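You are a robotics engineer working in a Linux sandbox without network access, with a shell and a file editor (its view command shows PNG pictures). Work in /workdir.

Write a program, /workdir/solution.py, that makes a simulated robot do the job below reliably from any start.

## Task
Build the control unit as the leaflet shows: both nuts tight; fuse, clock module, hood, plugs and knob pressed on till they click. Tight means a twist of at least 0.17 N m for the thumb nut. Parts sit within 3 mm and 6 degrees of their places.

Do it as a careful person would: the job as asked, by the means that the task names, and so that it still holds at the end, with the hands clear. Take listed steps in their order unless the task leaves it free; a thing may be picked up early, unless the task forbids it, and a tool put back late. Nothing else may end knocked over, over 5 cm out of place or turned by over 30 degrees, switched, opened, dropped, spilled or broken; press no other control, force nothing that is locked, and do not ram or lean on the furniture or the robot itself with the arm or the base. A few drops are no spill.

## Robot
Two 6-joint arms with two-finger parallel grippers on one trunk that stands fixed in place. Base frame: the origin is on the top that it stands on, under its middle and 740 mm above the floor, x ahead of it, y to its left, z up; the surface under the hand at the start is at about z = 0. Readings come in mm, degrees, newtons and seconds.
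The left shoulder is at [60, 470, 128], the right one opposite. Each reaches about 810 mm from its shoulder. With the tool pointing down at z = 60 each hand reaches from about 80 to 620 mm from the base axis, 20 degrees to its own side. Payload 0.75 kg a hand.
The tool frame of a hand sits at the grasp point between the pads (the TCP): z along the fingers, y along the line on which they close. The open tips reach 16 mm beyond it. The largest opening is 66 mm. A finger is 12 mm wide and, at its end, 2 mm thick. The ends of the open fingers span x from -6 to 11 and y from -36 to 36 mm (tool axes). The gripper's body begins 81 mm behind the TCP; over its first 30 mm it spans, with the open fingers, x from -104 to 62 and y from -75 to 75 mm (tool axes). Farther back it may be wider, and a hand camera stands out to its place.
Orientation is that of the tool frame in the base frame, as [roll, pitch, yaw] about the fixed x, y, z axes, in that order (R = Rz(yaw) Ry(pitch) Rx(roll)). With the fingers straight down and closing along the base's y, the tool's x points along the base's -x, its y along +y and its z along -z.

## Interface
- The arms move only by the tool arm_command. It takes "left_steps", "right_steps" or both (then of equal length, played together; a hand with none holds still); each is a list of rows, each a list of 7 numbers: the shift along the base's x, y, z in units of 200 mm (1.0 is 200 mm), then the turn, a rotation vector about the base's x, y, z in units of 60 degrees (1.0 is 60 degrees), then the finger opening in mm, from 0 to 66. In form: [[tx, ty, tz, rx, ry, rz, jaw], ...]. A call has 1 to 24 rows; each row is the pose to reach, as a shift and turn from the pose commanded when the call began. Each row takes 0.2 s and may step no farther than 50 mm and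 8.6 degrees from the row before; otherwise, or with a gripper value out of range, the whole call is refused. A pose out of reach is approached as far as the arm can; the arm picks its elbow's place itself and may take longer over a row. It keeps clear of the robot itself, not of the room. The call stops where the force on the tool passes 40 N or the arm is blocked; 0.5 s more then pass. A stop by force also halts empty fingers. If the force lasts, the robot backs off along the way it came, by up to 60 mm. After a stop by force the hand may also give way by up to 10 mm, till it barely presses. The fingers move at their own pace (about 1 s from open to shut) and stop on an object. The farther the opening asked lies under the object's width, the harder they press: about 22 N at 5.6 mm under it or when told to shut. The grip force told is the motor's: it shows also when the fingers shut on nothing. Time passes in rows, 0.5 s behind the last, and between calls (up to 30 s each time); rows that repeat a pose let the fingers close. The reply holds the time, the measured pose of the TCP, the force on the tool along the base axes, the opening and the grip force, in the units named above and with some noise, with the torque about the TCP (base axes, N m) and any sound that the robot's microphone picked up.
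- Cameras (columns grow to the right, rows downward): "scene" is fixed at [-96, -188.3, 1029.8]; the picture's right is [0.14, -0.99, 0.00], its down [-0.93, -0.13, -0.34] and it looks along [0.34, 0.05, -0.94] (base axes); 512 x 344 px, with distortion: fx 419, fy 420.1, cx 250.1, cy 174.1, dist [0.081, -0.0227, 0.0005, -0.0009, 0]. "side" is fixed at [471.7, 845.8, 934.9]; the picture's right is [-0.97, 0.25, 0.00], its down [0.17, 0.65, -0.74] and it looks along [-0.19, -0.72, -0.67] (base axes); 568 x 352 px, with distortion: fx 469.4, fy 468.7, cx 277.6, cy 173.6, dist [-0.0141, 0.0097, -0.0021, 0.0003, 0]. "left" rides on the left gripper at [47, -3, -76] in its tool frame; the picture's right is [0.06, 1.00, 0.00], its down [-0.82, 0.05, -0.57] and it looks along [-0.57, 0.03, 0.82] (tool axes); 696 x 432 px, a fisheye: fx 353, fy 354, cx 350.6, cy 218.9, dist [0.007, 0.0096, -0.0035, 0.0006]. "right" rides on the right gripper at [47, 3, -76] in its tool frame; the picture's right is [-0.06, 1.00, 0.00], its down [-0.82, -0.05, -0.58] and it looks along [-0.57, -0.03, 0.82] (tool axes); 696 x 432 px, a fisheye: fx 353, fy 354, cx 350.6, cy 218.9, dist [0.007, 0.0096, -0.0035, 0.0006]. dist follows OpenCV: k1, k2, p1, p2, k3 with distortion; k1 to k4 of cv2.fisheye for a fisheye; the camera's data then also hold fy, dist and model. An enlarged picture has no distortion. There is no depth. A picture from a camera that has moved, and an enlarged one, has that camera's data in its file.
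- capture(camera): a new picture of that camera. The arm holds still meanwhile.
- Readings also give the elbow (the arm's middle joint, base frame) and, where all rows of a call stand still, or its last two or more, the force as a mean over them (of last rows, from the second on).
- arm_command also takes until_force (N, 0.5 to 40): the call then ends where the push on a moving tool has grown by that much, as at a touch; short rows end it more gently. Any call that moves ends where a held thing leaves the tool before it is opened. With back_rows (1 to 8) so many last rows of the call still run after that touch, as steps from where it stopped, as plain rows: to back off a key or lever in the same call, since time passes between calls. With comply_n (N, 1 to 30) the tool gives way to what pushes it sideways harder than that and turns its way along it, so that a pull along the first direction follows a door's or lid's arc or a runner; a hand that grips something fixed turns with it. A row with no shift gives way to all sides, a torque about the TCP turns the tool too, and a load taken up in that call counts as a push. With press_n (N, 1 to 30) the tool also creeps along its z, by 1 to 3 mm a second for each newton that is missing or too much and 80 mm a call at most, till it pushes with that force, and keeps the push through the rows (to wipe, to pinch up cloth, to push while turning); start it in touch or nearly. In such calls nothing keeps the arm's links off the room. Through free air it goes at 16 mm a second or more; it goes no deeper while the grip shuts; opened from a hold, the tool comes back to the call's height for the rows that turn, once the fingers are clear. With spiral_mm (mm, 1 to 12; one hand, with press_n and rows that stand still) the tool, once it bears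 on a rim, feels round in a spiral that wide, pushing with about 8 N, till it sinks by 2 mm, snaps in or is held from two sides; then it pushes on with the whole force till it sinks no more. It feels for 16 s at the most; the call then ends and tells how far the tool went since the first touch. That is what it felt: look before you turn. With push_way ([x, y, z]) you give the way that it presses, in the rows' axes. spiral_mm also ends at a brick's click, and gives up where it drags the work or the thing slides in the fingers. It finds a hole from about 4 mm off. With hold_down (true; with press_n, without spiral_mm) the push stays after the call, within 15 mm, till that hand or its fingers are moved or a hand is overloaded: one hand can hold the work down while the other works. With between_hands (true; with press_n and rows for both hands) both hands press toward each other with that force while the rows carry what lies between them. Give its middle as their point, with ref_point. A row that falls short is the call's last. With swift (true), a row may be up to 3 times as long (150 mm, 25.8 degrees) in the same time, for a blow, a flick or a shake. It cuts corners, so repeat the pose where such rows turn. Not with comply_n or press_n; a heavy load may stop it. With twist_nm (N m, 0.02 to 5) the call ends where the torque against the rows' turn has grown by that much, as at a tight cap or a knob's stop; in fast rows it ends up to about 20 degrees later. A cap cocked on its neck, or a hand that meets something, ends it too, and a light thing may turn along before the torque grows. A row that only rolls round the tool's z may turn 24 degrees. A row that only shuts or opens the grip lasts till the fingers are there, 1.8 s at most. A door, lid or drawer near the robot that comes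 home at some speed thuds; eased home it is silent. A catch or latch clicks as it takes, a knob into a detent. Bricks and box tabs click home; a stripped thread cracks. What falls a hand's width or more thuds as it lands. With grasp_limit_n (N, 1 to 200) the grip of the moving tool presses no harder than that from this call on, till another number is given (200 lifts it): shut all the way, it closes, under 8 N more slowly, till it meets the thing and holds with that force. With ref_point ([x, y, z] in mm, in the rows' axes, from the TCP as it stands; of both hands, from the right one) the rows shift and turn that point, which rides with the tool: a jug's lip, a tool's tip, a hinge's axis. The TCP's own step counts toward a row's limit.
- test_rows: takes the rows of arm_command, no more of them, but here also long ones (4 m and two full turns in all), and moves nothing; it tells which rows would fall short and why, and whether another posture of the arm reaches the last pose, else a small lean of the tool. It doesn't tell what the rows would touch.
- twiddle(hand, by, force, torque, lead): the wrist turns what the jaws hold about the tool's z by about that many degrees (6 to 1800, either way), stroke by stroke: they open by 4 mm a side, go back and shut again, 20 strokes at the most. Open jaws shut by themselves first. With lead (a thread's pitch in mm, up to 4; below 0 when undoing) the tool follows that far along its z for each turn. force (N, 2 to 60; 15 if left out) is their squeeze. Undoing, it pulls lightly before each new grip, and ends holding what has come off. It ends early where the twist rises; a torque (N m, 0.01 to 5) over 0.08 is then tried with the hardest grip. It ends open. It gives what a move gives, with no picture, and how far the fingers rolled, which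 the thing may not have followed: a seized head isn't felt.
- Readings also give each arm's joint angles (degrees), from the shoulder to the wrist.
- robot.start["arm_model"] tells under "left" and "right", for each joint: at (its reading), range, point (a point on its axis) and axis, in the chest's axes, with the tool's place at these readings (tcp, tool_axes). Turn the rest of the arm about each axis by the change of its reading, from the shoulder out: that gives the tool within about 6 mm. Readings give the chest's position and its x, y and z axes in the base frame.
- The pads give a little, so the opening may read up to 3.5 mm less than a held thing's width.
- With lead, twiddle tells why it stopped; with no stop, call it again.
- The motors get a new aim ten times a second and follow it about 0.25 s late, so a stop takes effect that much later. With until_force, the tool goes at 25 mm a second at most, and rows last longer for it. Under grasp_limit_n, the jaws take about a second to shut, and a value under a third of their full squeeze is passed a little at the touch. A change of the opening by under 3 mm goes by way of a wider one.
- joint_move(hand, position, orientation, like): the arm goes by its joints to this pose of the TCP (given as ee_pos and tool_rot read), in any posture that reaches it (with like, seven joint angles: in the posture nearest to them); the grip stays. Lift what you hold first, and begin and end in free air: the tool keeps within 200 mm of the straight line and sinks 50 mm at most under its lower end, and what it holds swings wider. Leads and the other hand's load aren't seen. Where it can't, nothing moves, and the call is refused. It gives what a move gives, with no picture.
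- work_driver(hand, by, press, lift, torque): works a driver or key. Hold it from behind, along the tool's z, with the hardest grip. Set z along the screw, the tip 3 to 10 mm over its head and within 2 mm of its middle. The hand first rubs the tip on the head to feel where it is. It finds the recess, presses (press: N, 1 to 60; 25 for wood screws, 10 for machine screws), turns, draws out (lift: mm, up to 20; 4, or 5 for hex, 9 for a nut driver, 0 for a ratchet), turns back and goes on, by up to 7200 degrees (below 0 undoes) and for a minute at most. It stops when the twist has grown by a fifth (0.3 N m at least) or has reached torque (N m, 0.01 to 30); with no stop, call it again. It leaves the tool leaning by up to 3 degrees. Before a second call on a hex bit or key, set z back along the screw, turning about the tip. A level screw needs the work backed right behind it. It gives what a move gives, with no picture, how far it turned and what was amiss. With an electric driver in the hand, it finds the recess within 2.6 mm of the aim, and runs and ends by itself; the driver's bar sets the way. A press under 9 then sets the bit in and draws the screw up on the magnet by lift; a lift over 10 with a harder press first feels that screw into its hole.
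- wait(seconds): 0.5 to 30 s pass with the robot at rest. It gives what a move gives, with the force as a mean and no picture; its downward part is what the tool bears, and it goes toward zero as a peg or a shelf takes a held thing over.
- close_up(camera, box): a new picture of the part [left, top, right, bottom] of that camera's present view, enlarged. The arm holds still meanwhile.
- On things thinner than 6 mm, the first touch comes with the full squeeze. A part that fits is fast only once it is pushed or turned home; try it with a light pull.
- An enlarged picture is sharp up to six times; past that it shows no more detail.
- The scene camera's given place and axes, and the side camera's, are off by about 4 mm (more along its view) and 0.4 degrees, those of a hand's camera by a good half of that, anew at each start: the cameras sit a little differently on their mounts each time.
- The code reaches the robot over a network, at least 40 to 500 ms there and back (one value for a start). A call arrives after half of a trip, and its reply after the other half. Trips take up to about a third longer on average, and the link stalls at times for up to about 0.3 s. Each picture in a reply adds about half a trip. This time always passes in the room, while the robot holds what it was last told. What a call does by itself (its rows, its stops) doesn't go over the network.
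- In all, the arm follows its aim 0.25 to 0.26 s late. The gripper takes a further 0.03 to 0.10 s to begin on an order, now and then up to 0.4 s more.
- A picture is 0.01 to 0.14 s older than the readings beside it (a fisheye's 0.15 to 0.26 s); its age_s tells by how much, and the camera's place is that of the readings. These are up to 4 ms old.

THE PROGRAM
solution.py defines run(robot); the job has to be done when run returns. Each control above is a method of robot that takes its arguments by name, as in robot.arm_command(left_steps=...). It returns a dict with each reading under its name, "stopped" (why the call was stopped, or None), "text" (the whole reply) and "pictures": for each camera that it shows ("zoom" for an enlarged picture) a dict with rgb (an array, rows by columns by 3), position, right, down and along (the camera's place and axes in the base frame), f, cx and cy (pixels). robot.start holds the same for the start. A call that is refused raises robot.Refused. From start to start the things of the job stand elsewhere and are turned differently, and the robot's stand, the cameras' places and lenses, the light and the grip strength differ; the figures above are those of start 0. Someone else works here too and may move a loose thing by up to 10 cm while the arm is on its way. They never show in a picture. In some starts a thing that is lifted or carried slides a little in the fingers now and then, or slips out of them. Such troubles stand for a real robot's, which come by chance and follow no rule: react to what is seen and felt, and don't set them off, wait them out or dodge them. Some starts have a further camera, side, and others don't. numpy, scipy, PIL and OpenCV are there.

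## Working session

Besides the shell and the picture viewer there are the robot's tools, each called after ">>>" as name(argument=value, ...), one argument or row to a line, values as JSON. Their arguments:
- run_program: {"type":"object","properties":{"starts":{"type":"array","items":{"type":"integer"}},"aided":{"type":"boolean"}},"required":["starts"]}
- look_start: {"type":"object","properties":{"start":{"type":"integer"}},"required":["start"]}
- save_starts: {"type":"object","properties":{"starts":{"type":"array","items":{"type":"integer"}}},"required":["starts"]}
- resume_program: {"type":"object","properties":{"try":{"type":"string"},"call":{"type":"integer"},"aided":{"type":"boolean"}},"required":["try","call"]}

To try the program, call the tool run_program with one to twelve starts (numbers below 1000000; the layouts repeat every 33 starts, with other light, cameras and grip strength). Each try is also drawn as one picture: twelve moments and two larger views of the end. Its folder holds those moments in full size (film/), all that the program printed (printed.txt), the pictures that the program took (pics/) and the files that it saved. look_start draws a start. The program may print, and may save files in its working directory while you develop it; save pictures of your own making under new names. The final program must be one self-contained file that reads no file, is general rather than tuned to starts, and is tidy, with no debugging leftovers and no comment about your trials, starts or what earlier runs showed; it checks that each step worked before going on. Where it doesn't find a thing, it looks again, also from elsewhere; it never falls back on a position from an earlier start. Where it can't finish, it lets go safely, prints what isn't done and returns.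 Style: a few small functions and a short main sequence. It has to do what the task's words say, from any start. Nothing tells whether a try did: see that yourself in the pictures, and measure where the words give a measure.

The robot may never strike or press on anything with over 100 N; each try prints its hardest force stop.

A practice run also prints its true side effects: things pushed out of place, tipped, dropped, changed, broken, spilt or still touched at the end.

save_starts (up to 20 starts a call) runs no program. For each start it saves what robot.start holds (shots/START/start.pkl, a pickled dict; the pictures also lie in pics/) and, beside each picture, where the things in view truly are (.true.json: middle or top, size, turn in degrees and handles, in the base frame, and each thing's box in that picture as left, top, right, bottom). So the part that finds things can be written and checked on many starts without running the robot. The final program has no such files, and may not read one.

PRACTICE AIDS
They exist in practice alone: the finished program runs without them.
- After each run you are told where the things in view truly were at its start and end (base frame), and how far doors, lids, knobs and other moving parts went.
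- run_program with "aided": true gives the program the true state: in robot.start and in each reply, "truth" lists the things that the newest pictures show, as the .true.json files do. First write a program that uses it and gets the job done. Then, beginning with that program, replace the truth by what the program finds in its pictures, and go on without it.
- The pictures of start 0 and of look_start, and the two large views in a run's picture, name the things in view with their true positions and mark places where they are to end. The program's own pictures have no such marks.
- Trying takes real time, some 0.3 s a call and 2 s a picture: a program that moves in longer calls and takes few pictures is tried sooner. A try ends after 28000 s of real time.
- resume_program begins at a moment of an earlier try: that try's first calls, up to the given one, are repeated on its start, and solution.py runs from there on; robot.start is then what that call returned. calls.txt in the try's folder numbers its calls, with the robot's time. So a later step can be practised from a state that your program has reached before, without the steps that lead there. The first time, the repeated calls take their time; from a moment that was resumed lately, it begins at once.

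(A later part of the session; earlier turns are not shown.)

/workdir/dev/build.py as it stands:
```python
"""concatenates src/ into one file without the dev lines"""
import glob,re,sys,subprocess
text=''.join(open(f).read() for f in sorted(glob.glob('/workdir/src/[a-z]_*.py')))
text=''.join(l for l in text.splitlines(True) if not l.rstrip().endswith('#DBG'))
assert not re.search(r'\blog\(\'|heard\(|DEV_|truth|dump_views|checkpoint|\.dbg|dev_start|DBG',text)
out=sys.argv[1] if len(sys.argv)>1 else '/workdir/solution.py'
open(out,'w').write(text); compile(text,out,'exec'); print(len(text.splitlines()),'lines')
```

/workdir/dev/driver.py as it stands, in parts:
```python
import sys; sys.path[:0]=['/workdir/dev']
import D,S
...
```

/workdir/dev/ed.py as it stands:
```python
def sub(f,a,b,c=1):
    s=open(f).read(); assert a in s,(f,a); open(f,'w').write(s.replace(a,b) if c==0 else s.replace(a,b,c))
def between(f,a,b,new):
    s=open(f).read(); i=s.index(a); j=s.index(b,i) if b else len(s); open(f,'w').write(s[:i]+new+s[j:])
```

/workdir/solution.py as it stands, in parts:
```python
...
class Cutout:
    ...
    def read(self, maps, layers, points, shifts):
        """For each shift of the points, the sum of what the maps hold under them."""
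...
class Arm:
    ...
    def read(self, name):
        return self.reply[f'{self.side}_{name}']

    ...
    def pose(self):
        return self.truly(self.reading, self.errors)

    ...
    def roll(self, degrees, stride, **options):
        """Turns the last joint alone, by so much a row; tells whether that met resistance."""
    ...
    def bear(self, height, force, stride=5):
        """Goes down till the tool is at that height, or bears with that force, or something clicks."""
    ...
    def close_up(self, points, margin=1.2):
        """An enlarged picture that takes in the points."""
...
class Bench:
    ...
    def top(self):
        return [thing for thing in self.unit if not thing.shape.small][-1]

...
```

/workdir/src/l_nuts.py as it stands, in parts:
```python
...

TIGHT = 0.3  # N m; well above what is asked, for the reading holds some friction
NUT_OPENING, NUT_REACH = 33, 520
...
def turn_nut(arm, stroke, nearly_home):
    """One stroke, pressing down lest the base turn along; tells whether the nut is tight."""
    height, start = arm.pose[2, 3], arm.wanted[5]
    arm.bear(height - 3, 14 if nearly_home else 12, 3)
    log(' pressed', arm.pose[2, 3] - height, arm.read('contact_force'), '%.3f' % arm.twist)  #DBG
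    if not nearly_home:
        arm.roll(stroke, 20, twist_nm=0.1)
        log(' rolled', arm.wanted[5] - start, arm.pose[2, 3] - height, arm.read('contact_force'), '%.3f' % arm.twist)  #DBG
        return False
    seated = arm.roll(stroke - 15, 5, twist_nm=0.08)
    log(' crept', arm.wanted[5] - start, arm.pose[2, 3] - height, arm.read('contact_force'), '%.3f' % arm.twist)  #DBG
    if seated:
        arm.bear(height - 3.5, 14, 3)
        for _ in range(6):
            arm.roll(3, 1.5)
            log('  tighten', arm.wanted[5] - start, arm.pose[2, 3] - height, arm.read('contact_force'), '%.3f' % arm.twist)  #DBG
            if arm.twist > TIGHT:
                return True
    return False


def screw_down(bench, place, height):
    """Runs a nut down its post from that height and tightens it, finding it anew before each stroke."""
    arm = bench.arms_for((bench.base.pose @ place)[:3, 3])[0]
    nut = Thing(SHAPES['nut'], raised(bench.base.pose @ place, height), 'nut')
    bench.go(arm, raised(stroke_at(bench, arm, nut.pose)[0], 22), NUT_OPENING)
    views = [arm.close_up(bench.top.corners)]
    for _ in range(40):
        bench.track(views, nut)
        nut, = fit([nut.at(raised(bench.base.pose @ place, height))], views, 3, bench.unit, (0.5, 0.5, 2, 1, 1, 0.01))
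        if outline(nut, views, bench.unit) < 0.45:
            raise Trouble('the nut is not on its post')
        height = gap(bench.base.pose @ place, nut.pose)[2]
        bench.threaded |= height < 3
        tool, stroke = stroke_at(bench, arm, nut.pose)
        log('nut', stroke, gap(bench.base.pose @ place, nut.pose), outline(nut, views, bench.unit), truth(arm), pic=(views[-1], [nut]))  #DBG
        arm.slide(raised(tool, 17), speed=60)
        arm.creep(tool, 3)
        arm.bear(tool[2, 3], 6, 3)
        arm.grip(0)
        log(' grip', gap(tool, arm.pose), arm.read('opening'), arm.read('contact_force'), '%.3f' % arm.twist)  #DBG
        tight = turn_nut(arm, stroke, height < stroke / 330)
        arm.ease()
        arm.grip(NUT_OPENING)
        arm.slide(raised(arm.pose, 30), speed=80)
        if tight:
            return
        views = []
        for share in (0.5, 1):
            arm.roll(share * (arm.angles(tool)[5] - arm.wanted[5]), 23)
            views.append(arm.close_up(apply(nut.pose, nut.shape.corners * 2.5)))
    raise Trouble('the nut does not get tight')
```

```bash
cd /workdir; cat > /tmp/w/e2.py <<'E'
import sys; sys.path[:0]=['/workdir/dev']
from ed import *
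L='src/l_nuts.py'
sub(L,"TIGHT = 0.3  # N m; well above what is asked, for the reading holds some friction","TIGHT, AMPLE = 0.27, 0.3  # N m; the reading holds about 0.1 of friction beside the twist that is asked")
sub(L,'''"""One stroke, pressing down lest the base turn along; tells whether the nut is tight."""
    height, start = arm.pose[2, 3], arm.wanted[5]
''','''"""One stroke, pressing down lest the base turn along; gives the greatest twist on the seated nut."""
    height, twist = arm.pose[2, 3], 0
    start = arm.wanted[5]  #DBG
''')
between(L,"        return False\n    seated","\n\ndef screw_down",'''    elif arm.roll(stroke - 15, 5, twist_nm=0.08):
        arm.bear(height - 3.5, 14, 3)
        for _ in range(6):
            arm.roll(3, 1.5)
            twist = max(twist, arm.twist)
            log('  tighten', arm.wanted[5] - start, arm.pose[2, 3] - height, arm.read('contact_force'), '%.3f' % arm.twist)  #DBG
            if twist > AMPLE:
                break
    return twist
''')
sub(L,'''    views = [arm.close_up(bench.top.corners)]
    for _ in range(40):''','''    views, twist = [arm.close_up(bench.top.corners)], 0
    for count in range(40):''')
sub(L,"tight = turn_nut(arm, stroke, height < stroke / 330)","twist = max(twist, turn_nut(arm, stroke, height < stroke / 330))")
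sub(L,'''        if tight:
            return''','''        if twist > (AMPLE if count < 12 else TIGHT):
            print(f'nut: tightened to a reading of {twist:.2f} N m')
            return''')
E
python3 /tmp/w/e2.py; python3 dev/build.py; cp solution.py bak/solution_047.py; cp -r src bak/src_run047; diff bak/solution_043.py solution.py | head -220; cat > /tmp/w/names.py <<'E'
import symtable,builtins,importlib.util
src=open('/workdir/solution.py').read()
spec=importlib.util.spec_from_file_location('s','/workdir/solution.py'); m=importlib.util.module_from_spec(spec); import sys; sys.modules['s']=m; spec.loader.exec_module(m)
def walk(t):
    for s in t.get_symbols():
        if s.is_global() and s.is_referenced() and not hasattr(m,s.get_name()) and not hasattr(builtins,s.get_name()): print('undefined',t.get_name(),s.get_name())
        if t.get_type()=='function' and s.is_local() and s.is_assigned() and not s.is_referenced() and s.get_name()!='_' and not any(s.get_name() in c.get_identifiers() for c in t.get_children()): print('unused',t.get_name(),s.get_name())
    for c in t.get_children(): walk(c)
walk(symtable.symtable(src,'s','exec'))
E
python3 /tmp/w/names.py
```

```text
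1942 lines
980a981,989
> def set_level(arms, views, things):
>     """Counts heights from the bench, on which these things stand."""
>     level = np.median([thing.pose[2, 3] for thing in things] or [0])
>     for arm in arms:
>         arm.errors[14] -= level
>     for view in views:
>         view.pose, view.cover = raised(view.pose, -level), [thing.at(raised(thing.pose, -level)) for thing in view.cover]
> 
> 
1268a1278
>             set_level(self.arms, views, take_stock(views, ['tray', 'foam', 'base', 'rack'], self.fixed))
1334c1344
<         """The best grasp and pose for putting the thing at its goal; the camera should see it from above there."""
---
>         """The best grasp and pose for putting the thing at its goal. The camera should see it from above, a fuse with its flank."""
1339c1349,1350
<                 options.append((grasp, poses, grasp.arm.reach(goal[:3, 3]) / 100 + np.maximum(sight - 50, 0) / 3))
---
>                 unseen = abs(sight - np.clip(sight, 27 * (thing.kind == 'fuse'), 50))
>                 options.append((grasp, poses, grasp.arm.reach(goal[:3, 3]) / 100 + unseen / 3))
1517c1528,1529
<     fitted, = fit([thing], views, 4, cover, (3, 3, 0.1, 0.3, 0.3, 0.01 if thing.kind in ROUND else 3))
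---
>     rise = 1.5 if angle(views[0].eye - thing.centre, Z) > 43 else 0.1  # only a view from the side tells its height
>     fitted, = fit([thing], views, 4, cover, (3, 3, rise, 0.3, 0.3, 0.01 if thing.kind in ROUND else 3))
1672,1673c1684,1696
< def thread_on(bench, arm, place, entry):
<     """Gets the held part into its guide, trying anew where it meets the rim; gives the tool's height at home."""
---
> def misfit(arm, home):
>     """Looks at the held part; gives how high its two ends stand above their home, and how far it is aside or askew."""
>     look_in_hand(arm)
>     pose, ends = arm.pose @ arm.held.pose, np.outer([-0.35, 0.35], X * arm.held.shape.size)
>     misses = apply(pose, ends) - apply(home, ends)
>     return misses[:, 2], max(np.linalg.norm(misses[:, :2].mean(0)), angle(pose[:3, 2], home[:3, 2]) / 3)
> 
> 
> def insert(arm, home, entry, slack):
>     """Lowers the held part into its guide and presses it if it is one that clicks; tells whether it went in."""
>     def height():
>         return (home @ inverse(arm.held.pose))[2, 3]
> 
1674a1698,1717
>     arm.bear(height() + entry - 4.5, 13 if kind in CLICKING else 7, 6.5)
>     if arm.clicks == clicks:
>         ends, astray = misfit(arm, home)
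>         if ends.min() > entry + 6:
>             raise Trouble(f'something is in the way of the {kind}')
>         if ends.max() > entry - 1.7 or astray > slack:
>             return False
>     if kind not in CLICKING:
>         arm.bear(height() + 0.5, 7, 14)
>         return kind == 'nut' or arm.pose[2, 3] - height() < (entry - 8 if kind == 'spacer' else min(0.45 * entry, 8))
>     if arm.clicks == clicks:
>         arm.bear(height() - 6, 22)
>     arm.bear(height() - 6, 14, 3)
>     return arm.clicks > clicks or misfit(arm, home)[1] < slack + 2
> 
> 
> def mount(bench, kind, place, entry):
>     """Fetches such a part, brings it to its place, trying anew where it meets the rim of its guide, and lets go."""
>     arm, place = fetch(bench, kind, place)
>     bench.brought = True
1678d1720
<         home = tool @ arm.held.pose
1680,1689c1722,1724
<         arm.bear(tool[2, 3] + entry - 4.5, 13 if kind in CLICKING else 7, 6.5)
<         if arm.clicks > clicks:
<             return tool[2, 3]
<         look_in_hand(arm)
<         ends = np.outer([-0.35, 0.35], X * arm.held.shape.size)
<         misses = apply(arm.pose @ arm.held.pose, ends) - apply(home, ends)
<         if misses[:, 2].min() > entry + 6:
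<             raise Trouble(f'something is in the way of the {kind}')
<         if misses[:, 2].max() < entry - 1.7 and np.linalg.norm(misses[:, :2].mean(0)) < 4.5:
<             return (home @ inverse(arm.held.pose))[2, 3]
---
>         if insert(arm, tool @ arm.held.pose, entry, 3 + 0.4 * attempt):
>             let_go(arm)
>             return
1691c1726
<         arm.slide(raised(arm.pose, 20), speed=50)
---
>         arm.slide(raised(arm.pose, max(tool[2, 3] + entry + 18 - arm.pose[2, 3], 15)), speed=50)
1695,1710d1729
< def mount(bench, kind, place, entry):
<     """Fetches such a part, lowers it to its place, presses it there if it is one that clicks, and lets go."""
<     arm, place = fetch(bench, kind, place)
<     clicks, bench.brought = arm.clicks, True
<     height = thread_on(bench, arm, place, entry)
<     if kind in CLICKING:
<         if arm.clicks == clicks:
<             arm.bear(height - 6, 22)
<         arm.bear(height - 6, 14, 3)
<     else:
<         arm.bear(height + 0.5, 7, 14)
<     if 'board' in kind and arm.pose[2, 3] > height + 8:
<         raise Trouble(f'the {kind} jams')
<     let_go(arm)
< 
< 
1748c1767
< TIGHT = 0.3  # N m; well above what is asked, for the reading holds some friction
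---
> TIGHT, AMPLE = 0.27, 0.3  # N m; the reading holds about 0.1 of friction beside the twist that is asked
1802,1803c1821,1822
<     """One stroke, pressing down lest the base turn along; tells whether the nut is tight."""
<     height, start = arm.pose[2, 3], arm.wanted[5]
---
>     """One stroke, pressing down lest the base turn along; gives the greatest twist on the seated nut."""
>     height, twist = arm.pose[2, 3], 0
1807,1809c1826
<         return False
<     seated = arm.roll(stroke - 15, 5, twist_nm=0.08)
<     if seated:
---
>     elif arm.roll(stroke - 15, 5, twist_nm=0.08):
1813,1815c1830,1833
<             if arm.twist > TIGHT:
<                 return True
<     return False
---
>             twist = max(twist, arm.twist)
>             if twist > AMPLE:
>                 break
>     return twist
1823,1824c1841,1842
<     views = [arm.close_up(bench.top.corners)]
<     for _ in range(40):
---
>     views, twist = [arm.close_up(bench.top.corners)], 0
>     for count in range(40):
1836c1854
<         tight = turn_nut(arm, stroke, height < stroke / 330)
---
>         twist = max(twist, turn_nut(arm, stroke, height < stroke / 330))
1840c1858,1859
<         if tight:
---
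>         if twist > (AMPLE if count < 12 else TIGHT):
>             print(f'nut: tightened to a reading of {twist:.2f} N m')
undefined top post
undefined top x
undefined top y
unused fit pivot
unused __init__ slopes
unused give q
unused calibrate found
unused sights poses
unused candidates surface
unused take_stock score
unused spins ends
unused grasps pose
undefined top self
undefined top thing
unused in_the_way points
unused look height
unused look core
unused look side
unused strays views
unused strays turns
unused strays relief
unused perch outward
unused perch corners
unused pinning_pose ahead
unused pinning_pose away
unused line_up aside
unused press relief
unused draw_near relief
unused stroke_at relief
```

```bash
cd /workdir; sed -n '/^def turn_nut/,/^# ---/p' solution.py
```

```text
def turn_nut(arm, stroke, nearly_home):
    """One stroke, pressing down lest the base turn along; gives the greatest twist on the seated nut."""
    height, twist = arm.pose[2, 3], 0
    arm.bear(height - 3, 14 if nearly_home else 12, 3)
    if not nearly_home:
        arm.roll(stroke, 20, twist_nm=0.1)
    elif arm.roll(stroke - 15, 5, twist_nm=0.08):
        arm.bear(height - 3.5, 14, 3)
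        for _ in range(6):
            arm.roll(3, 1.5)
            twist = max(twist, arm.twist)
            if twist > AMPLE:
                break
    return twist


def screw_down(bench, place, height):
    """Runs a nut down its post from that height and tightens it, finding it anew before each stroke."""
    arm = bench.arms_for((bench.base.pose @ place)[:3, 3])[0]
    nut = Thing(SHAPES['nut'], raised(bench.base.pose @ place, height), 'nut')
    bench.go(arm, raised(stroke_at(bench, arm, nut.pose)[0], 22), NUT_OPENING)
    views, twist = [arm.close_up(bench.top.corners)], 0
    for count in range(40):
        bench.track(views, nut)
        nut, = fit([nut.at(raised(bench.base.pose @ place, height))], views, 3, bench.unit, (0.5, 0.5, 2, 1, 1, 0.01))
        if outline(nut, views, bench.unit) < 0.45:
            raise Trouble('the nut is not on its post')
        height = gap(bench.base.pose @ place, nut.pose)[2]
        bench.threaded |= height < 3
        tool, stroke = stroke_at(bench, arm, nut.pose)
        arm.slide(raised(tool, 17), speed=60)
        arm.creep(tool, 3)
        arm.bear(tool[2, 3], 6, 3)
        arm.grip(0)
        twist = max(twist, turn_nut(arm, stroke, height < stroke / 330))
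        arm.ease()
        arm.grip(NUT_OPENING)
        arm.slide(raised(arm.pose, 30), speed=80)
        if twist > (AMPLE if count < 12 else TIGHT):
            print(f'nut: tightened to a reading of {twist:.2f} N m')
            return
        views = []
        for share in (0.5, 1):
            arm.roll(share * (arm.angles(tool)[5] - arm.wanted[5]), 23)
            views.append(arm.close_up(apply(nut.pose, nut.shape.corners * 2.5)))
    raise Trouble('the nut does not get tight')


# ---------------------------------------------------------------- the job
```

>>> run_program(
  starts=[47,48,50,52,54,56,58,59,60,61,64,84],
)

```text
start 47: the program ran to its end; ended at 1794 s after 1154 calls; force stops 0; side effects: none; picture: runs/047_start47/film.png
truly, at the start (base frame, mm): control unit base middle [169.0, -69.0, 36.0], turned -174.0 degrees; supply board middle [336.0, -177.0, 19.0], turned -85.0 degrees; logic board middle [419.0, -167.0, 18.0], turned -102.0 degrees; display board middle [207.0, -315.0, 27.0], turned -175.0 degrees; spacer middle [352.0, -67.0, 11.0], turned -119.0 degrees; spacer middle [303.0, 246.0, 7.0], turned -171.0 degrees; spacer middle [496.0, 192.0, 11.0], turned 31.0 degrees; spacer middle [250.0, 219.0, 7.0], turned -179.0 degrees; thumb nut middle [340.0, 89.0, 21.0], turned -137.0 degrees; thumb nut middle [74.0, -168.0, 7.0], turned -46.0 degrees; blade fuse middle [176.0, 124.0, 3.0], turned -147.0 degrees; clock module middle [321.0, -28.0, 9.0], turned 95.0 degrees; terminal plug middle [86.0, 87.0, 13.0], turned -44.0 degrees; terminal plug middle [142.0, 209.0, 13.0], turned -101.0 degrees; control knob middle [175.0, -145.0, 8.0], turned -14.0 degrees; control unit hood middle [440.0, -479.0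, 38.0], turned -46.0 degrees
truly, at the end (base frame, mm): control unit base middle [169.0, -65.0, 36.0], turned -174.0 degrees; supply board middle [169.0, -64.0, 24.0], turned -174.0 degrees; logic board middle [169.0, -65.0, 47.0], turned -174.0 degrees; display board middle [169.0, -65.0, 78.0], turned -174.0 degrees; spacer middle [107.0, -74.0, 28.0], turned -114.0 degrees; spacer middle [230.0, -61.0, 28.0], turned 155.0 degrees; spacer middle [108.0, -74.0, 51.0], turned -6.0 degrees; spacer middle [231.0, -61.0, 51.0], turned 125.0 degrees; thumb nut middle [108.0, -74.0, 70.0], turned 133.0 degrees; blade fuse middle [162.0, -68.0, 27.0], turned -174.0 degrees; clock module middle [165.0, -68.0, 51.0], turned -174.0 degrees; terminal plug middle [186.0, -77.0, 85.0], turned 6.0 degrees; terminal plug middle [152.0, -81.0, 85.0], turned -173.0 degrees; control knob middle [149.0, -56.0, 92.0], turned -22.0 degrees; control unit hood middle [169.0, -65.0, 45.0], turned -174.0 degrees; small capacitor middle [271.0, 285.0, 22.0], turned -82.0 degrees
nut: tightened to a reading of 0.38 N m
nut: tightened to a reading of 0.35 N m
orange plug: the orange plug is not where it was
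The control unit is built.

start 48: the program ran to its end; ended at 1546 s after 832 calls; force stops 0; side effects: none; picture: runs/047_start48/film.png
truly, at the start (base frame, mm): control unit base middle [293.0, -107.0, 36.0], turned -179.0 degrees; supply board middle [160.0, -239.0, 9.0], turned -104.0 degrees; logic board middle [373.0, -309.0, 20.0], turned 4.0 degrees; display board middle [262.0, -244.0, 29.0], turned -104.0 degrees; spacer middle [168.0, 43.0, 11.0], turned 162.0 degrees; spacer middle [413.0, -58.0, 11.0], turned -4.0 degrees; spacer middle [178.0, 243.0, 11.0], turned 124.0 degrees; spacer middle [428.0, 120.0, 11.0], turned 156.0 degrees; thumb nut middle [275.0, 41.0, 7.0], turned -171.0 degrees; thumb nut middle [272.0, -27.0, 7.0], turned -9.0 degrees; blade fuse middle [445.0, -118.0, 3.0], turned 93.0 degrees; clock module middle [343.0, 29.0, 9.0], turned 6.0 degrees; terminal plug middle [344.0, -30.0, 13.0], turned 168.0 degrees; terminal plug middle [383.0, 37.0, 13.0], turned -20.0 degrees; control knob middle [482.0, 239.0, 8.0], turned -151.0 degrees; control unit hood middle [296.0, -411.0, 38.0], turned 173.0 degrees
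truly, at the end (base frame, mm): control unit base middle [297.0, -107.0, 36.0], turned -178.0 degrees; supply board middle [219.0, -14.0, 8.0], turned -110.0 degrees; logic board middle [373.0, -309.0, 20.0], turned 4.0 degrees; display board middle [261.0, -245.0, 29.0], turned -105.0 degrees; spacer middle [168.0, 43.0, 11.0], turned 162.0 degrees; spacer middle [413.0, -58.0, 11.0], turned -4.0 degrees; spacer middle [178.0, 243.0, 11.0], turned 124.0 degrees; spacer middle [428.0, 120.0, 11.0], turned 156.0 degrees; thumb nut middle [301.0, 22.0, 10.0], turned 55.0 degrees; thumb nut middle [272.0, -27.0, 7.0], turned -9.0 degrees; blade fuse middle [213.0, -10.0, 3.0], turned -121.0 degrees; clock module middle [343.0, 29.0, 9.0], turned 6.0 degrees; terminal plug middle [344.0, -30.0, 13.0], turned 168.0 degrees; terminal plug middle [383.0, 37.0, 13.0], turned -20.0 degrees; control knob middle [482.0, 239.0, 8.0], turned -151.0 degrees; control unit hood middle [296.0, -411.0, 38.0], turned 173.0 degrees
fuse: the unit is not where it was
fuse: the unit is not where it was
fuse: the unit is not where it was
fuse: the fuse is not where it was
fuse: the fingers missed the fuse
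fuse: there is no room to grasp the fuse
fuse: the fingers missed the fuse
fuse: the fuse is not where it was
Not done: fuse, spacer, spacer, logic board, clock module, spacer, spacer, display board, nut, nut, hood, green plug, orange plug, knob

start 50: the program ran to its end; ended at 1914 s after 1072 calls; force stops 0; side effects: none; picture: runs/047_start50/film.png
truly, at the start (base frame, mm): control unit base middle [265.0, -50.0, 36.0], turned -90.0 degrees; supply board middle [219.0, -277.0, 22.0], turned -96.0 degrees; logic board middle [297.0, -284.0, 21.0], turned -96.0 degrees; display board middle [47.0, -276.0, 18.0], turned -153.0 degrees; spacer middle [239.0, 69.0, 11.0], turned 112.0 degrees; spacer middle [268.0, -164.0, 11.0], turned 53.0 degrees; spacer middle [172.0, -6.0, 11.0], turned 180.0 degrees; spacer middle [326.0, -82.0, 11.0], turned 175.0 degrees; thumb nut middle [337.0, 169.0, 21.0], turned 12.0 degrees; thumb nut middle [369.0, -120.0, 7.0], turned 22.0 degrees; blade fuse middle [195.0, -65.0, 3.0], turned -67.0 degrees; clock module middle [451.0, 252.0, 9.0], turned 92.0 degrees; terminal plug middle [164.0, 120.0, 13.0], turned 9.0 degrees; terminal plug middle [143.0, -71.0, 13.0], turned -45.0 degrees; control knob middle [424.0, -147.0, 8.0], turned 74.0 degrees; control unit hood middle [341.0, -503.0, 38.0], turned -134.0 degrees
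truly, at the end (base frame, mm): control unit base middle [263.0, -53.0, 36.0], turned -90.0 degrees; supply board middle [263.0, -53.0, 24.0], turned -90.0 degrees; logic board middle [263.0, -52.0, 47.0], turned -90.0 degrees; display board middle [263.0, -53.0, 78.0], turned -91.0 degrees; spacer middle [266.0, -115.0, 28.0], turned 60.0 degrees; spacer middle [266.0, 10.0, 28.0], turned 117.0 degrees; spacer middle [265.0, -115.0, 51.0], turned 145.0 degrees; spacer middle [266.0, 9.0, 51.0], turned 166.0 degrees; thumb nut middle [266.0, -115.0, 70.0], turned -74.0 degrees; thumb nut middle [267.0, 9.0, 70.0], turned 40.0 degrees; blade fuse middle [266.0, -61.0, 28.0], turned 90.0 degrees; clock module middle [266.0, -57.0, 51.0], turned 90.0 degrees; terminal plug middle [277.0, -38.0, 85.0], turned 90.0 degrees; terminal plug middle [277.0, -72.0, 85.0], turned -90.0 degrees; control knob middle [252.0, -72.0, 92.0], turned 118.0 degrees; control unit hood middle [263.0, -53.0, 45.0], turned -90.0 degrees
fuse: the fuse is not where it was
nut: tightened to a reading of 0.33 N m
nut: tightened to a reading of 0.37 N m
The control unit is built.

start 52: the program ran to its end; ended at 1679 s after 1133 calls; force stops 0; side effects: none; picture: runs/047_start52/film.png
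truly, at the start (base frame, mm): control unit base middle [271.0, -55.0, 36.0], turned 90.0 degrees; supply board middle [250.0, -249.0, 22.0], turned -87.0 degrees; logic board middle [368.0, -231.0, 18.0], turned -90.0 degrees; display board middle [89.0, -277.0, 23.0], turned 162.0 degrees; spacer middle [239.0, 231.0, 11.0], turned 167.0 degrees; spacer middle [354.0, 231.0, 11.0], turned 69.0 degrees; spacer middle [173.0, -81.0, 11.0], turned 122.0 degrees; spacer middle [346.0, -126.0, 11.0], turned -65.0 degrees; thumb nut middle [418.0, -108.0, 7.0], turned 81.0 degrees; thumb nut middle [355.0, 127.0, 21.0], turned 97.0 degrees; blade fuse middle [190.0, -38.0, 3.0], turned 8.0 degrees; clock module middle [165.0, 76.0, 9.0], turned -1.0 degrees; terminal plug middle [148.0, 178.0, 13.0], turned 141.0 degrees; terminal plug middle [147.0, 19.0, 13.0], turned 74.0 degrees; control knob middle [361.0, 191.0, 22.0], turned 160.0 degrees; control unit hood middle [251.0, -514.0, 38.0], turned -87.0 degrees
truly, at the end (base frame, mm): control unit base middle [274.0, -58.0, 36.0], turned 89.0 degrees; supply board middle [274.0, -58.0, 24.0], turned 89.0 degrees; logic board middle [274.0, -59.0, 47.0], turned 89.0 degrees; display board middle [274.0, -58.0, 78.0], turned 89.0 degrees; spacer middle [270.0, -120.0, 51.0], turned 72.0 degrees; spacer middle [272.0, 4.0, 28.0], turned 17.0 degrees; spacer middle [269.0, -120.0, 28.0], turned 109.0 degrees; spacer middle [272.0, 4.0, 51.0], turned -27.0 degrees; thumb nut middle [269.0, -120.0, 70.0], turned 34.0 degrees; thumb nut middle [272.0, 4.0, 70.0], turned -115.0 degrees; blade fuse middle [271.0, -49.0, 27.0], turned 89.0 degrees; clock module middle [271.0, -55.0, 51.0], turned -91.0 degrees; terminal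 plug middle [260.0, -74.0, 85.0], turned 89.0 degrees; terminal plug middle [260.0, -39.0, 85.0], turned 89.0 degrees; control knob middle [285.0, -40.0, 92.0], turned 83.0 degrees; control unit hood middle [274.0, -58.0, 45.0], turned 89.0 degrees
nut: tightened to a reading of 0.32 N m
nut: tightened to a reading of 0.45 N m
The control unit is built.

start 54: the program ran to its end; ended at 1764 s after 1163 calls; force stops 0; side effects: none; picture: runs/047_start54/film.png
truly, at the start (base frame, mm): control unit base middle [279.0, -12.0, 36.0], turned -157.0 degrees; supply board middle [318.0, -195.0, 22.0], turned -92.0 degrees; logic board middle [429.0, -295.0, 17.0], turned -74.0 degrees; display board middle [170.0, -217.0, 23.0], turned -169.0 degrees; spacer middle [433.0, 294.0, 11.0], turned -82.0 degrees; spacer middle [272.0, 300.0, 7.0], turned -5.0 degrees; spacer middle [384.0, 200.0, 25.0], turned -59.0 degrees; spacer middle [155.0, 214.0, 11.0], turned -133.0 degrees; thumb nut middle [212.0, 198.0, 12.0], turned 88.0 degrees; thumb nut middle [127.0, 64.0, 7.0], turned 73.0 degrees; blade fuse middle [153.0, 253.0, 3.0], turned 146.0 degrees; clock module middle [461.0, 87.0, 9.0], turned -156.0 degrees; terminal plug middle [155.0, 155.0, 13.0], turned -131.0 degrees; terminal plug middle [447.0, -96.0, 13.0], turned -38.0 degrees; control knob middle [463.0, 32.0, 8.0], turned 126.0 degrees; control unit hood middle [280.0, -405.0, 38.0], turned -110.0 degrees
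truly, at the end (base frame, mm): control unit base middle [266.0, 9.0, 36.0], turned -164.0 degrees; supply board middle [266.0, 9.0, 24.0], turned -164.0 degrees; logic board middle [266.0, 8.0, 47.0], turned -164.0 degrees; display board middle [265.0, 9.0, 78.0], turned -164.0 degrees; spacer middle [208.0, -11.0, 28.0], turned -97.0 degrees; spacer middle [326.0, 22.0, 51.0], turned 16.0 degrees; spacer middle [327.0, 23.0, 28.0], turned -69.0 degrees; spacer middle [207.0, -11.0, 51.0], turned -88.0 degrees; thumb nut middle [207.0, -11.0, 70.0], turned 148.0 degrees; thumb nut middle [327.0, 23.0, 70.0], turned 3.0 degrees; blade fuse middle [258.0, 4.0, 27.0], turned -164.0 degrees; clock module middle [263.0, 4.0, 51.0], turned -164.0 degrees; terminal plug middle [283.0, 0.0, 85.0], turned -164.0 degrees; terminal plug middle [251.0, -10.0, 85.0], turned 15.0 degrees; control knob middle [244.0, 15.0, 92.0], turned 123.0 degrees; control unit hood middle [266.0, 9.0, 45.0], turned -164.0 degrees
nut: tightened to a reading of 0.36 N m
nut: tightened to a reading of 0.31 N m
The control unit is built.

start 56: the program ran to its end; ended at 1590 s after 941 calls; force stops 0; side effects: none; picture: runs/047_start56/film.png
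truly, at the start (base frame, mm): control unit base middle [146.0, -131.0, 36.0], turned 78.0 degrees; supply board middle [321.0, -255.0, 22.0], turned -87.0 degrees; logic board middle [399.0, -251.0, 21.0], turned -87.0 degrees; display board middle [243.0, -260.0, 29.0], turned -87.0 degrees; spacer middle [418.0, 224.0, 7.0], turned 1.0 degrees; spacer middle [236.0, -155.0, 11.0], turned -4.0 degrees; spacer middle [146.0, 226.0, 11.0], turned 171.0 degrees; spacer middle [240.0, 238.0, 11.0], turned -5.0 degrees; thumb nut middle [329.0, -132.0, 7.0], turned -77.0 degrees; thumb nut middle [277.0, 0.0, 7.0], turned 113.0 degrees; blade fuse middle [385.0, -6.0, 3.0], turned -122.0 degrees; clock module middle [381.0, -100.0, 9.0], turned 119.0 degrees; terminal plug middle [75.0, 180.0, 13.0], turned 178.0 degrees; terminal plug middle [271.0, -91.0, 13.0], turned -37.0 degrees; control knob middle [325.0, 227.0, 8.0], turned 163.0 degrees; control unit hood middle [382.0, -523.0, 38.0], turned 28.0 degrees
truly, at the end (base frame, mm): control unit base middle [147.0, -134.0, 36.0], turned 77.0 degrees; supply board middle [147.0, -133.0, 24.0], turned 78.0 degrees; logic board middle [146.0, -134.0, 47.0], turned 77.0 degrees; display board middle [147.0, -134.0, 78.0], turned 78.0 degrees; spacer middle [130.0, -194.0, 28.0], turned -45.0 degrees; spacer middle [157.0, -73.0, 51.0], turned 16.0 degrees; spacer middle [130.0, -194.0, 51.0], turned -142.0 degrees; spacer middle [157.0, -73.0, 28.0], turned -49.0 degrees; thumb nut middle [130.0, -194.0, 70.0], turned -55.0 degrees; thumb nut middle [157.0, -73.0, 70.0], turned 99.0 degrees; blade fuse middle [146.0, -125.0, 28.0], turned -102.0 degrees; clock module middle [144.0, -130.0, 51.0], turned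 77.0 degrees; terminal plug middle [130.0, -146.0, 85.0], turned 78.0 degrees; terminal plug middle [137.0, -113.0, 85.0], turned 78.0 degrees; control knob middle [162.0, -118.0, 92.0], turned 62.0 degrees; control unit hood middle [147.0, -134.0, 45.0], turned 78.0 degrees
nut: tightened to a reading of 0.31 N m
nut: tightened to a reading of 0.33 N m
The control unit is built.

start 58: the program ran to its end; ended at 1873 s after 1202 calls; force stops 0; side effects: none; picture: runs/047_start58/film.png
truly, at the start (base frame, mm): control unit base middle [216.0, -76.0, 36.0], turned 178.0 degrees; supply board middle [393.0, -230.0, 22.0], turned -96.0 degrees; logic board middle [327.0, -492.0, 8.0], turned 13.0 degrees; display board middle [235.0, -283.0, 29.0], turned -63.0 degrees; spacer middle [454.0, 240.0, 11.0], turned 15.0 degrees; spacer middle [341.0, 130.0, 25.0], turned 88.0 degrees; spacer middle [363.0, -45.0, 11.0], turned 92.0 degrees; spacer middle [148.0, 33.0, 11.0], turned 34.0 degrees; thumb nut middle [405.0, 169.0, 21.0], turned -80.0 degrees; thumb nut middle [396.0, -101.0, 7.0], turned -179.0 degrees; blade fuse middle [169.0, 76.0, 3.0], turned -159.0 degrees; clock module middle [329.0, 24.0, 9.0], turned -139.0 degrees; terminal plug middle [132.0, 197.0, 13.0], turned -143.0 degrees; terminal plug middle [407.0, -45.0, 13.0], turned -153.0 degrees; control knob middle [265.0, -146.0, 8.0], turned 107.0 degrees; control unit hood middle [315.0, -405.0, 38.0], turned 0.0 degrees
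truly, at the end (base frame, mm): control unit base middle [219.0, -88.0, 36.0], turned 161.0 degrees; supply board middle [219.0, -88.0, 24.0], turned 161.0 degrees; logic board middle [219.0, -88.0, 47.0], turned 161.0 degrees; display board middle [219.0, -88.0, 78.0], turned 161.0 degrees; spacer middle [277.0, -111.0, 51.0], turned -8.0 degrees; spacer middle [276.0, -111.0, 28.0], turned 101.0 degrees; spacer middle [159.0, -70.0, 51.0], turned 91.0 degrees; spacer middle [160.0, -71.0, 28.0], turned 18.0 degrees; thumb nut middle [160.0, -70.0, 70.0], turned -119.0 degrees; thumb nut middle [277.0, -111.0, 70.0], turned 45.0 degrees; blade fuse middle [211.0, -89.0, 27.0], turned -19.0 degrees; clock module middle [214.0, -89.0, 51.0], turned 161.0 degrees; terminal plug middle [229.0, -106.0, 85.0], turned -19.0 degrees; terminal plug middle [197.0, -95.0, 86.0], turned 160.0 degrees; control knob middle [205.0, -71.0, 92.0], turned -125.0 degrees; control unit hood middle [219.0, -88.0, 45.0], turned 161.0 degrees
fuse: the fuse is not where it was
clock module: the unit is not where it was
nut: tightened to a reading of 0.32 N m
nut: tightened to a reading of 0.33 N m
The control unit is built.

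start 59: the program ran to its end; ended at 3151 s after 1890 calls; force stops 0; side effects: none; picture: runs/047_start59/film.png
truly, at the start (base frame, mm): control unit base middle [396.0, -72.0, 36.0], turned -63.0 degrees; supply board middle [338.0, -268.0, 22.0], turned -93.0 degrees; logic board middle [445.0, -346.0, 19.0], turned -89.0 degrees; display board middle [199.0, -255.0, 19.0], turned -20.0 degrees; spacer middle [266.0, 44.0, 11.0], turned -140.0 degrees; spacer middle [153.0, 193.0, 11.0], turned 139.0 degrees; spacer middle [444.0, 85.0, 11.0], turned 128.0 degrees; spacer middle [233.0, 234.0, 7.0], turned -1.0 degrees; thumb nut middle [479.0, 189.0, 7.0], turned -16.0 degrees; thumb nut middle [95.0, 33.0, 7.0], turned 55.0 degrees; blade fuse middle [200.0, -33.0, 3.0], turned -164.0 degrees; clock module middle [271.0, -95.0, 9.0], turned 86.0 degrees; terminal plug middle [176.0, -73.0, 13.0], turned -102.0 degrees; terminal plug middle [533.0, 204.0, 13.0], turned 3.0 degrees; control knob middle [334.0, 74.0, 22.0], turned 42.0 degrees; control unit hood middle [270.0, -479.0, 38.0], turned 98.0 degrees
truly, at the end (base frame, mm): control unit base middle [386.0, -92.0, 36.0], turned -55.0 degrees; supply board middle [386.0, -92.0, 24.0], turned -55.0 degrees; logic board middle [385.0, -92.0, 47.0], turned -55.0 degrees; display board middle [385.0, -92.0, 78.0], turned -55.0 degrees; spacer middle [353.0, -40.0, 51.0], turned -156.0 degrees; spacer middle [423.0, -141.0, 28.0], turned 159.0 degrees; spacer middle [423.0, -141.0, 51.0], turned 62.0 degrees; spacer middle [353.0, -39.0, 28.0], turned 64.0 degrees; thumb nut middle [423.0, -141.0, 70.0], turned -100.0 degrees; thumb nut middle [353.0, -39.0, 70.0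], turned 9.0 degrees; blade fuse middle [393.0, -97.0, 28.0], turned 125.0 degrees; clock module middle [390.0, -94.0, 51.0], turned 124.0 degrees; terminal plug middle [388.0, -72.0, 85.0], turned -55.0 degrees; terminal plug middle [408.0, -100.0, 86.0], turned -56.0 degrees; control knob middle [387.0, -114.0, 92.0], turned 34.0 degrees; control unit hood middle [386.0, -92.0, 45.0], turned -55.0 degrees
fuse: there is no room to grasp the fuse
fuse: there is no room to grasp the fuse
fuse: there is no room to grasp the fuse
fuse: there is no room to grasp the fuse
fuse: there is no room to grasp the fuse
fuse: there is no room to grasp the fuse
fuse: there is no room to grasp the fuse
nut: tightened to a reading of 0.32 N m
nut: tightened to a reading of 0.36 N m
hood: the hood is not where it was
The control unit is built.

start 60: the program ran to its end; ended at 2046 s after 1311 calls; force stops 0; side effects: none; picture: runs/047_start60/film.png
truly, at the start (base frame, mm): control unit base middle [309.0, 5.0, 36.0], turned -105.0 degrees; supply board middle [270.0, -209.0, 22.0], turned -85.0 degrees; logic board middle [356.0, -228.0, 21.0], turned 78.0 degrees; display board middle [163.0, -225.0, 29.0], turned 63.0 degrees; spacer middle [460.0, 273.0, 11.0], turned -115.0 degrees; spacer middle [465.0, 88.0, 11.0], turned 136.0 degrees; spacer middle [412.0, 281.0, 11.0], turned 34.0 degrees; spacer middle [442.0, 140.0, 11.0], turned -65.0 degrees; thumb nut middle [469.0, 32.0, 7.0], turned -65.0 degrees; thumb nut middle [217.0, 30.0, 7.0], turned 26.0 degrees; blade fuse middle [125.0, 83.0, 3.0], turned 121.0 degrees; clock module middle [188.0, 215.0, 7.0], turned -122.0 degrees; terminal plug middle [409.0, 34.0, 13.0], turned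 68.0 degrees; terminal plug middle [116.0, 16.0, 13.0], turned 46.0 degrees; control knob middle [349.0, 206.0, 22.0], turned -45.0 degrees; control unit hood middle [273.0, -443.0, 38.0], turned 1.0 degrees
truly, at the end (base frame, mm): control unit base middle [316.0, -1.0, 36.0], turned -117.0 degrees; supply board middle [317.0, 0.0, 24.0], turned -117.0 degrees; logic board middle [317.0, 0.0, 47.0], turned -118.0 degrees; display board middle [316.0, -1.0, 78.0], turned -118.0 degrees; spacer middle [290.0, -57.0, 28.0], turned 144.0 degrees; spacer middle [290.0, -57.0, 51.0], turned 121.0 degrees; spacer middle [347.0, 53.0, 51.0], turned -34.0 degrees; spacer middle [348.0, 53.0, 28.0], turned -88.0 degrees; thumb nut middle [348.0, 53.0, 70.0], turned 106.0 degrees; thumb nut middle [291.0, -57.0, 70.0], turned -135.0 degrees; blade fuse middle [316.0, -9.0, 27.0], turned 63.0 degrees; clock module middle [318.0, -5.0, 52.0], turned 62.0 degrees; terminal plug middle [336.0, 6.0, 85.0], turned 62.0 degrees; terminal plug middle [320.0, -25.0, 85.0], turned 63.0 degrees; control knob middle [298.0, -13.0, 92.0], turned -25.0 degrees; control unit hood middle [316.0, -1.0, 45.0], turned -117.0 degrees
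clock module: the clock module is not where it was
nut: tightened to a reading of 0.30 N m
nut: tightened to a reading of 0.31 N m
The control unit is built.

start 61: the program ran to its end; ended at 2161 s after 1340 calls; force stops 0; side effects: none; picture: runs/047_start61/film.png
truly, at the start (base frame, mm): control unit base middle [207.0, 5.0, 36.0], turned 9.0 degrees; supply board middle [308.0, -253.0, 22.0], turned -91.0 degrees; logic board middle [398.0, -281.0, 21.0], turned 102.0 degrees; display board middle [159.0, -213.0, 19.0], turned -27.0 degrees; spacer middle [317.0, 227.0, 7.0], turned -178.0 degrees; spacer middle [364.0, -158.0, 11.0], turned 139.0 degrees; spacer middle [376.0, -122.0, 11.0], turned -116.0 degrees; spacer middle [353.0, -6.0, 11.0], turned -170.0 degrees; thumb nut middle [363.0, 203.0, 21.0], turned 18.0 degrees; thumb nut middle [484.0, 217.0, 7.0], turned 94.0 degrees; blade fuse middle [432.0, 85.0, 3.0], turned -72.0 degrees; clock module middle [399.0, 38.0, 9.0], turned -5.0 degrees; terminal plug middle [166.0, 154.0, 7.0], turned -133.0 degrees; terminal plug middle [341.0, -68.0, 13.0], turned 70.0 degrees; control knob middle [154.0, -89.0, 8.0], turned -111.0 degrees; control unit hood middle [233.0, -438.0, 38.0], turned -112.0 degrees
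truly, at the end (base frame, mm): control unit base middle [211.0, 5.0, 36.0], turned 8.0 degrees; supply board middle [212.0, 5.0, 24.0], turned 8.0 degrees; logic board middle [211.0, 4.0, 47.0], turned 7.0 degrees; display board middle [211.0, 4.0, 78.0], turned 8.0 degrees; spacer middle [273.0, 16.0, 28.0], turned -78.0 degrees; spacer middle [272.0, 16.0, 51.0], turned 179.0 degrees; spacer middle [150.0, -1.0, 51.0], turned -119.0 degrees; spacer middle [150.0, -1.0, 28.0], turned -172.0 degrees; thumb nut middle [272.0, 16.0, 70.0], turned -15.0 degrees; thumb nut middle [150.0, -1.0, 70.0], turned -117.0 degrees; blade fuse middle [219.0, 9.0, 27.0], turned -172.0 degrees; clock module middle [214.0, 8.0, 51.0], turned 6.0 degrees; terminal plug middle [195.0, 16.0, 85.0], turned 8.0 degrees; terminal plug middle [228.0, 20.0, 85.0], turned 8.0 degrees; control knob middle [232.0, -4.0, 92.0], turned -151.0 degrees; control unit hood middle [211.0, 5.0, 45.0], turned 8.0 degrees
fuse: the fuse is not where it was
spacer: the unit is not where it was
nut: tightened to a reading of 0.35 N m
nut: tightened to a reading of 0.32 N m
The control unit is built.

start 64: the program ran to its end; ended at 1574 s after 993 calls; force stops 0; side effects: none; picture: runs/047_start64/film.png
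truly, at the start (base frame, mm): control unit base middle [268.0, -37.0, 36.0], turned -21.0 degrees; supply board middle [293.0, -243.0, 22.0], turned -93.0 degrees; logic board middle [371.0, -247.0, 21.0], turned -93.0 degrees; display board middle [138.0, -268.0, 19.0], turned 45.0 degrees; spacer middle [169.0, 76.0, 11.0], turned -109.0 degrees; spacer middle [140.0, -21.0, 11.0], turned 25.0 degrees; spacer middle [469.0, -35.0, 11.0], turned 157.0 degrees; spacer middle [138.0, 138.0, 11.0], turned -170.0 degrees; thumb nut middle [396.0, -33.0, 7.0], turned -166.0 degrees; thumb nut middle [272.0, 59.0, 21.0], turned -7.0 degrees; blade fuse middle [460.0, -91.0, 3.0], turned 156.0 degrees; clock module middle [453.0, -148.0, 9.0], turned 65.0 degrees; terminal plug middle [451.0, 14.0, 13.0], turned 65.0 degrees; terminal plug middle [389.0, -118.0, 13.0], turned 40.0 degrees; control knob middle [417.0, 82.0, 22.0], turned 105.0 degrees; control unit hood middle [305.0, -464.0, 38.0], turned -12.0 degrees
truly, at the end (base frame, mm): control unit base middle [283.0, -29.0, 36.0], turned -21.0 degrees; supply board middle [283.0, -30.0, 24.0], turned -22.0 degrees; logic board middle [283.0, -30.0, 47.0], turned -21.0 degrees; display board middle [282.0, -30.0, 78.0], turned -21.0 degrees; spacer middle [341.0, -49.0, 28.0], turned -107.0 degrees; spacer middle [226.0, -4.0, 51.0], turned 21.0 degrees; spacer middle [341.0, -49.0, 51.0], turned 146.0 degrees; spacer middle [226.0, -4.0, 28.0], turned -137.0 degrees; thumb nut middle [226.0, -4.0, 70.0], turned 178.0 degrees; thumb nut middle [341.0, -49.0, 70.0], turned -19.0 degrees; blade fuse middle [292.0, -30.0, 29.0], turned -22.0 degrees; clock module middle [288.0, -28.0, 51.0], turned -20.0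 degrees; terminal plug middle [274.0, -11.0, 85.0], turned -20.0 degrees; terminal plug middle [305.0, -24.0, 85.0], turned -21.0 degrees; control knob middle [296.0, -47.0, 92.0], turned 96.0 degrees; control unit hood middle [283.0, -29.0, 45.0], turned -21.0 degrees
nut: tightened to a reading of 0.37 N m
nut: tightened to a reading of 0.31 N m
The control unit is built.

start 84: the program ran to its end; ended at 2437 s after 1715 calls; force stops 0; side effects: none; picture: runs/047_start84/film.png
truly, at the start (base frame, mm): control unit base middle [156.0, -12.0, 36.0], turned -156.0 degrees; supply board middle [277.0, -266.0, 22.0], turned -107.0 degrees; logic board middle [352.0, -289.0, 21.0], turned -107.0 degrees; display board middle [145.0, -151.0, 22.0], turned -14.0 degrees; spacer middle [372.0, 247.0, 11.0], turned -43.0 degrees; spacer middle [396.0, -10.0, 11.0], turned 79.0 degrees; spacer middle [298.0, 51.0, 7.0], turned 176.0 degrees; spacer middle [507.0, 189.0, 11.0], turned -134.0 degrees; thumb nut middle [146.0, 180.0, 7.0], turned 158.0 degrees; thumb nut middle [461.0, 5.0, 7.0], turned -66.0 degrees; blade fuse middle [297.0, 180.0, 17.0], turned 179.0 degrees; clock module middle [347.0, -9.0, 9.0], turned 39.0 degrees; terminal plug middle [388.0, -62.0, 13.0], turned -122.0 degrees; terminal plug middle [273.0, -6.0, 13.0], turned 32.0 degrees; control knob middle [299.0, -87.0, 8.0], turned -105.0 degrees; control unit hood middle [353.0, -498.0, 38.0], turned -90.0 degrees
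truly, at the end (base frame, mm): control unit base middle [149.0, -9.0, 36.0], turned -164.0 degrees; supply board middle [149.0, -9.0, 24.0], turned -164.0 degrees; logic board middle [148.0, -9.0, 47.0], turned -164.0 degrees; display board middle [148.0, -9.0, 78.0], turned -164.0 degrees; spacer middle [90.0, -29.0, 28.0], turned 81.0 degrees; spacer middle [208.0, 5.0, 28.0], turned -135.0 degrees; spacer middle [209.0, 6.0, 51.0], turned 154.0 degrees; thumb nut middle [209.0, 6.0, 70.0], turned 111.0 degrees; clock module middle [145.0, -13.0, 51.0], turned 16.0 degrees; terminal plug middle [166.0, -18.0, 85.0], turned -164.0 degrees; terminal plug middle [134.0, -27.0, 85.0], turned 16.0 degrees; control knob middle [127.0, -3.0, 92.0], turned -59.0 degrees; control unit hood middle [149.0, -9.0, 45.0], turned -164.0 degrees; buzzer middle [295.0, 285.0, 16.0], turned 0.0 degrees; power relay middle [355.0, 285.0, 22.0], turned 0.0 degrees; small capacitor middle [240.0, 285.0, 22.0], turned -90.0 degrees
nut: tightened to a reading of 0.32 N m
nut: the nut does not get tight
nut: tightened to a reading of 0.31 N m
The control unit is built.
```

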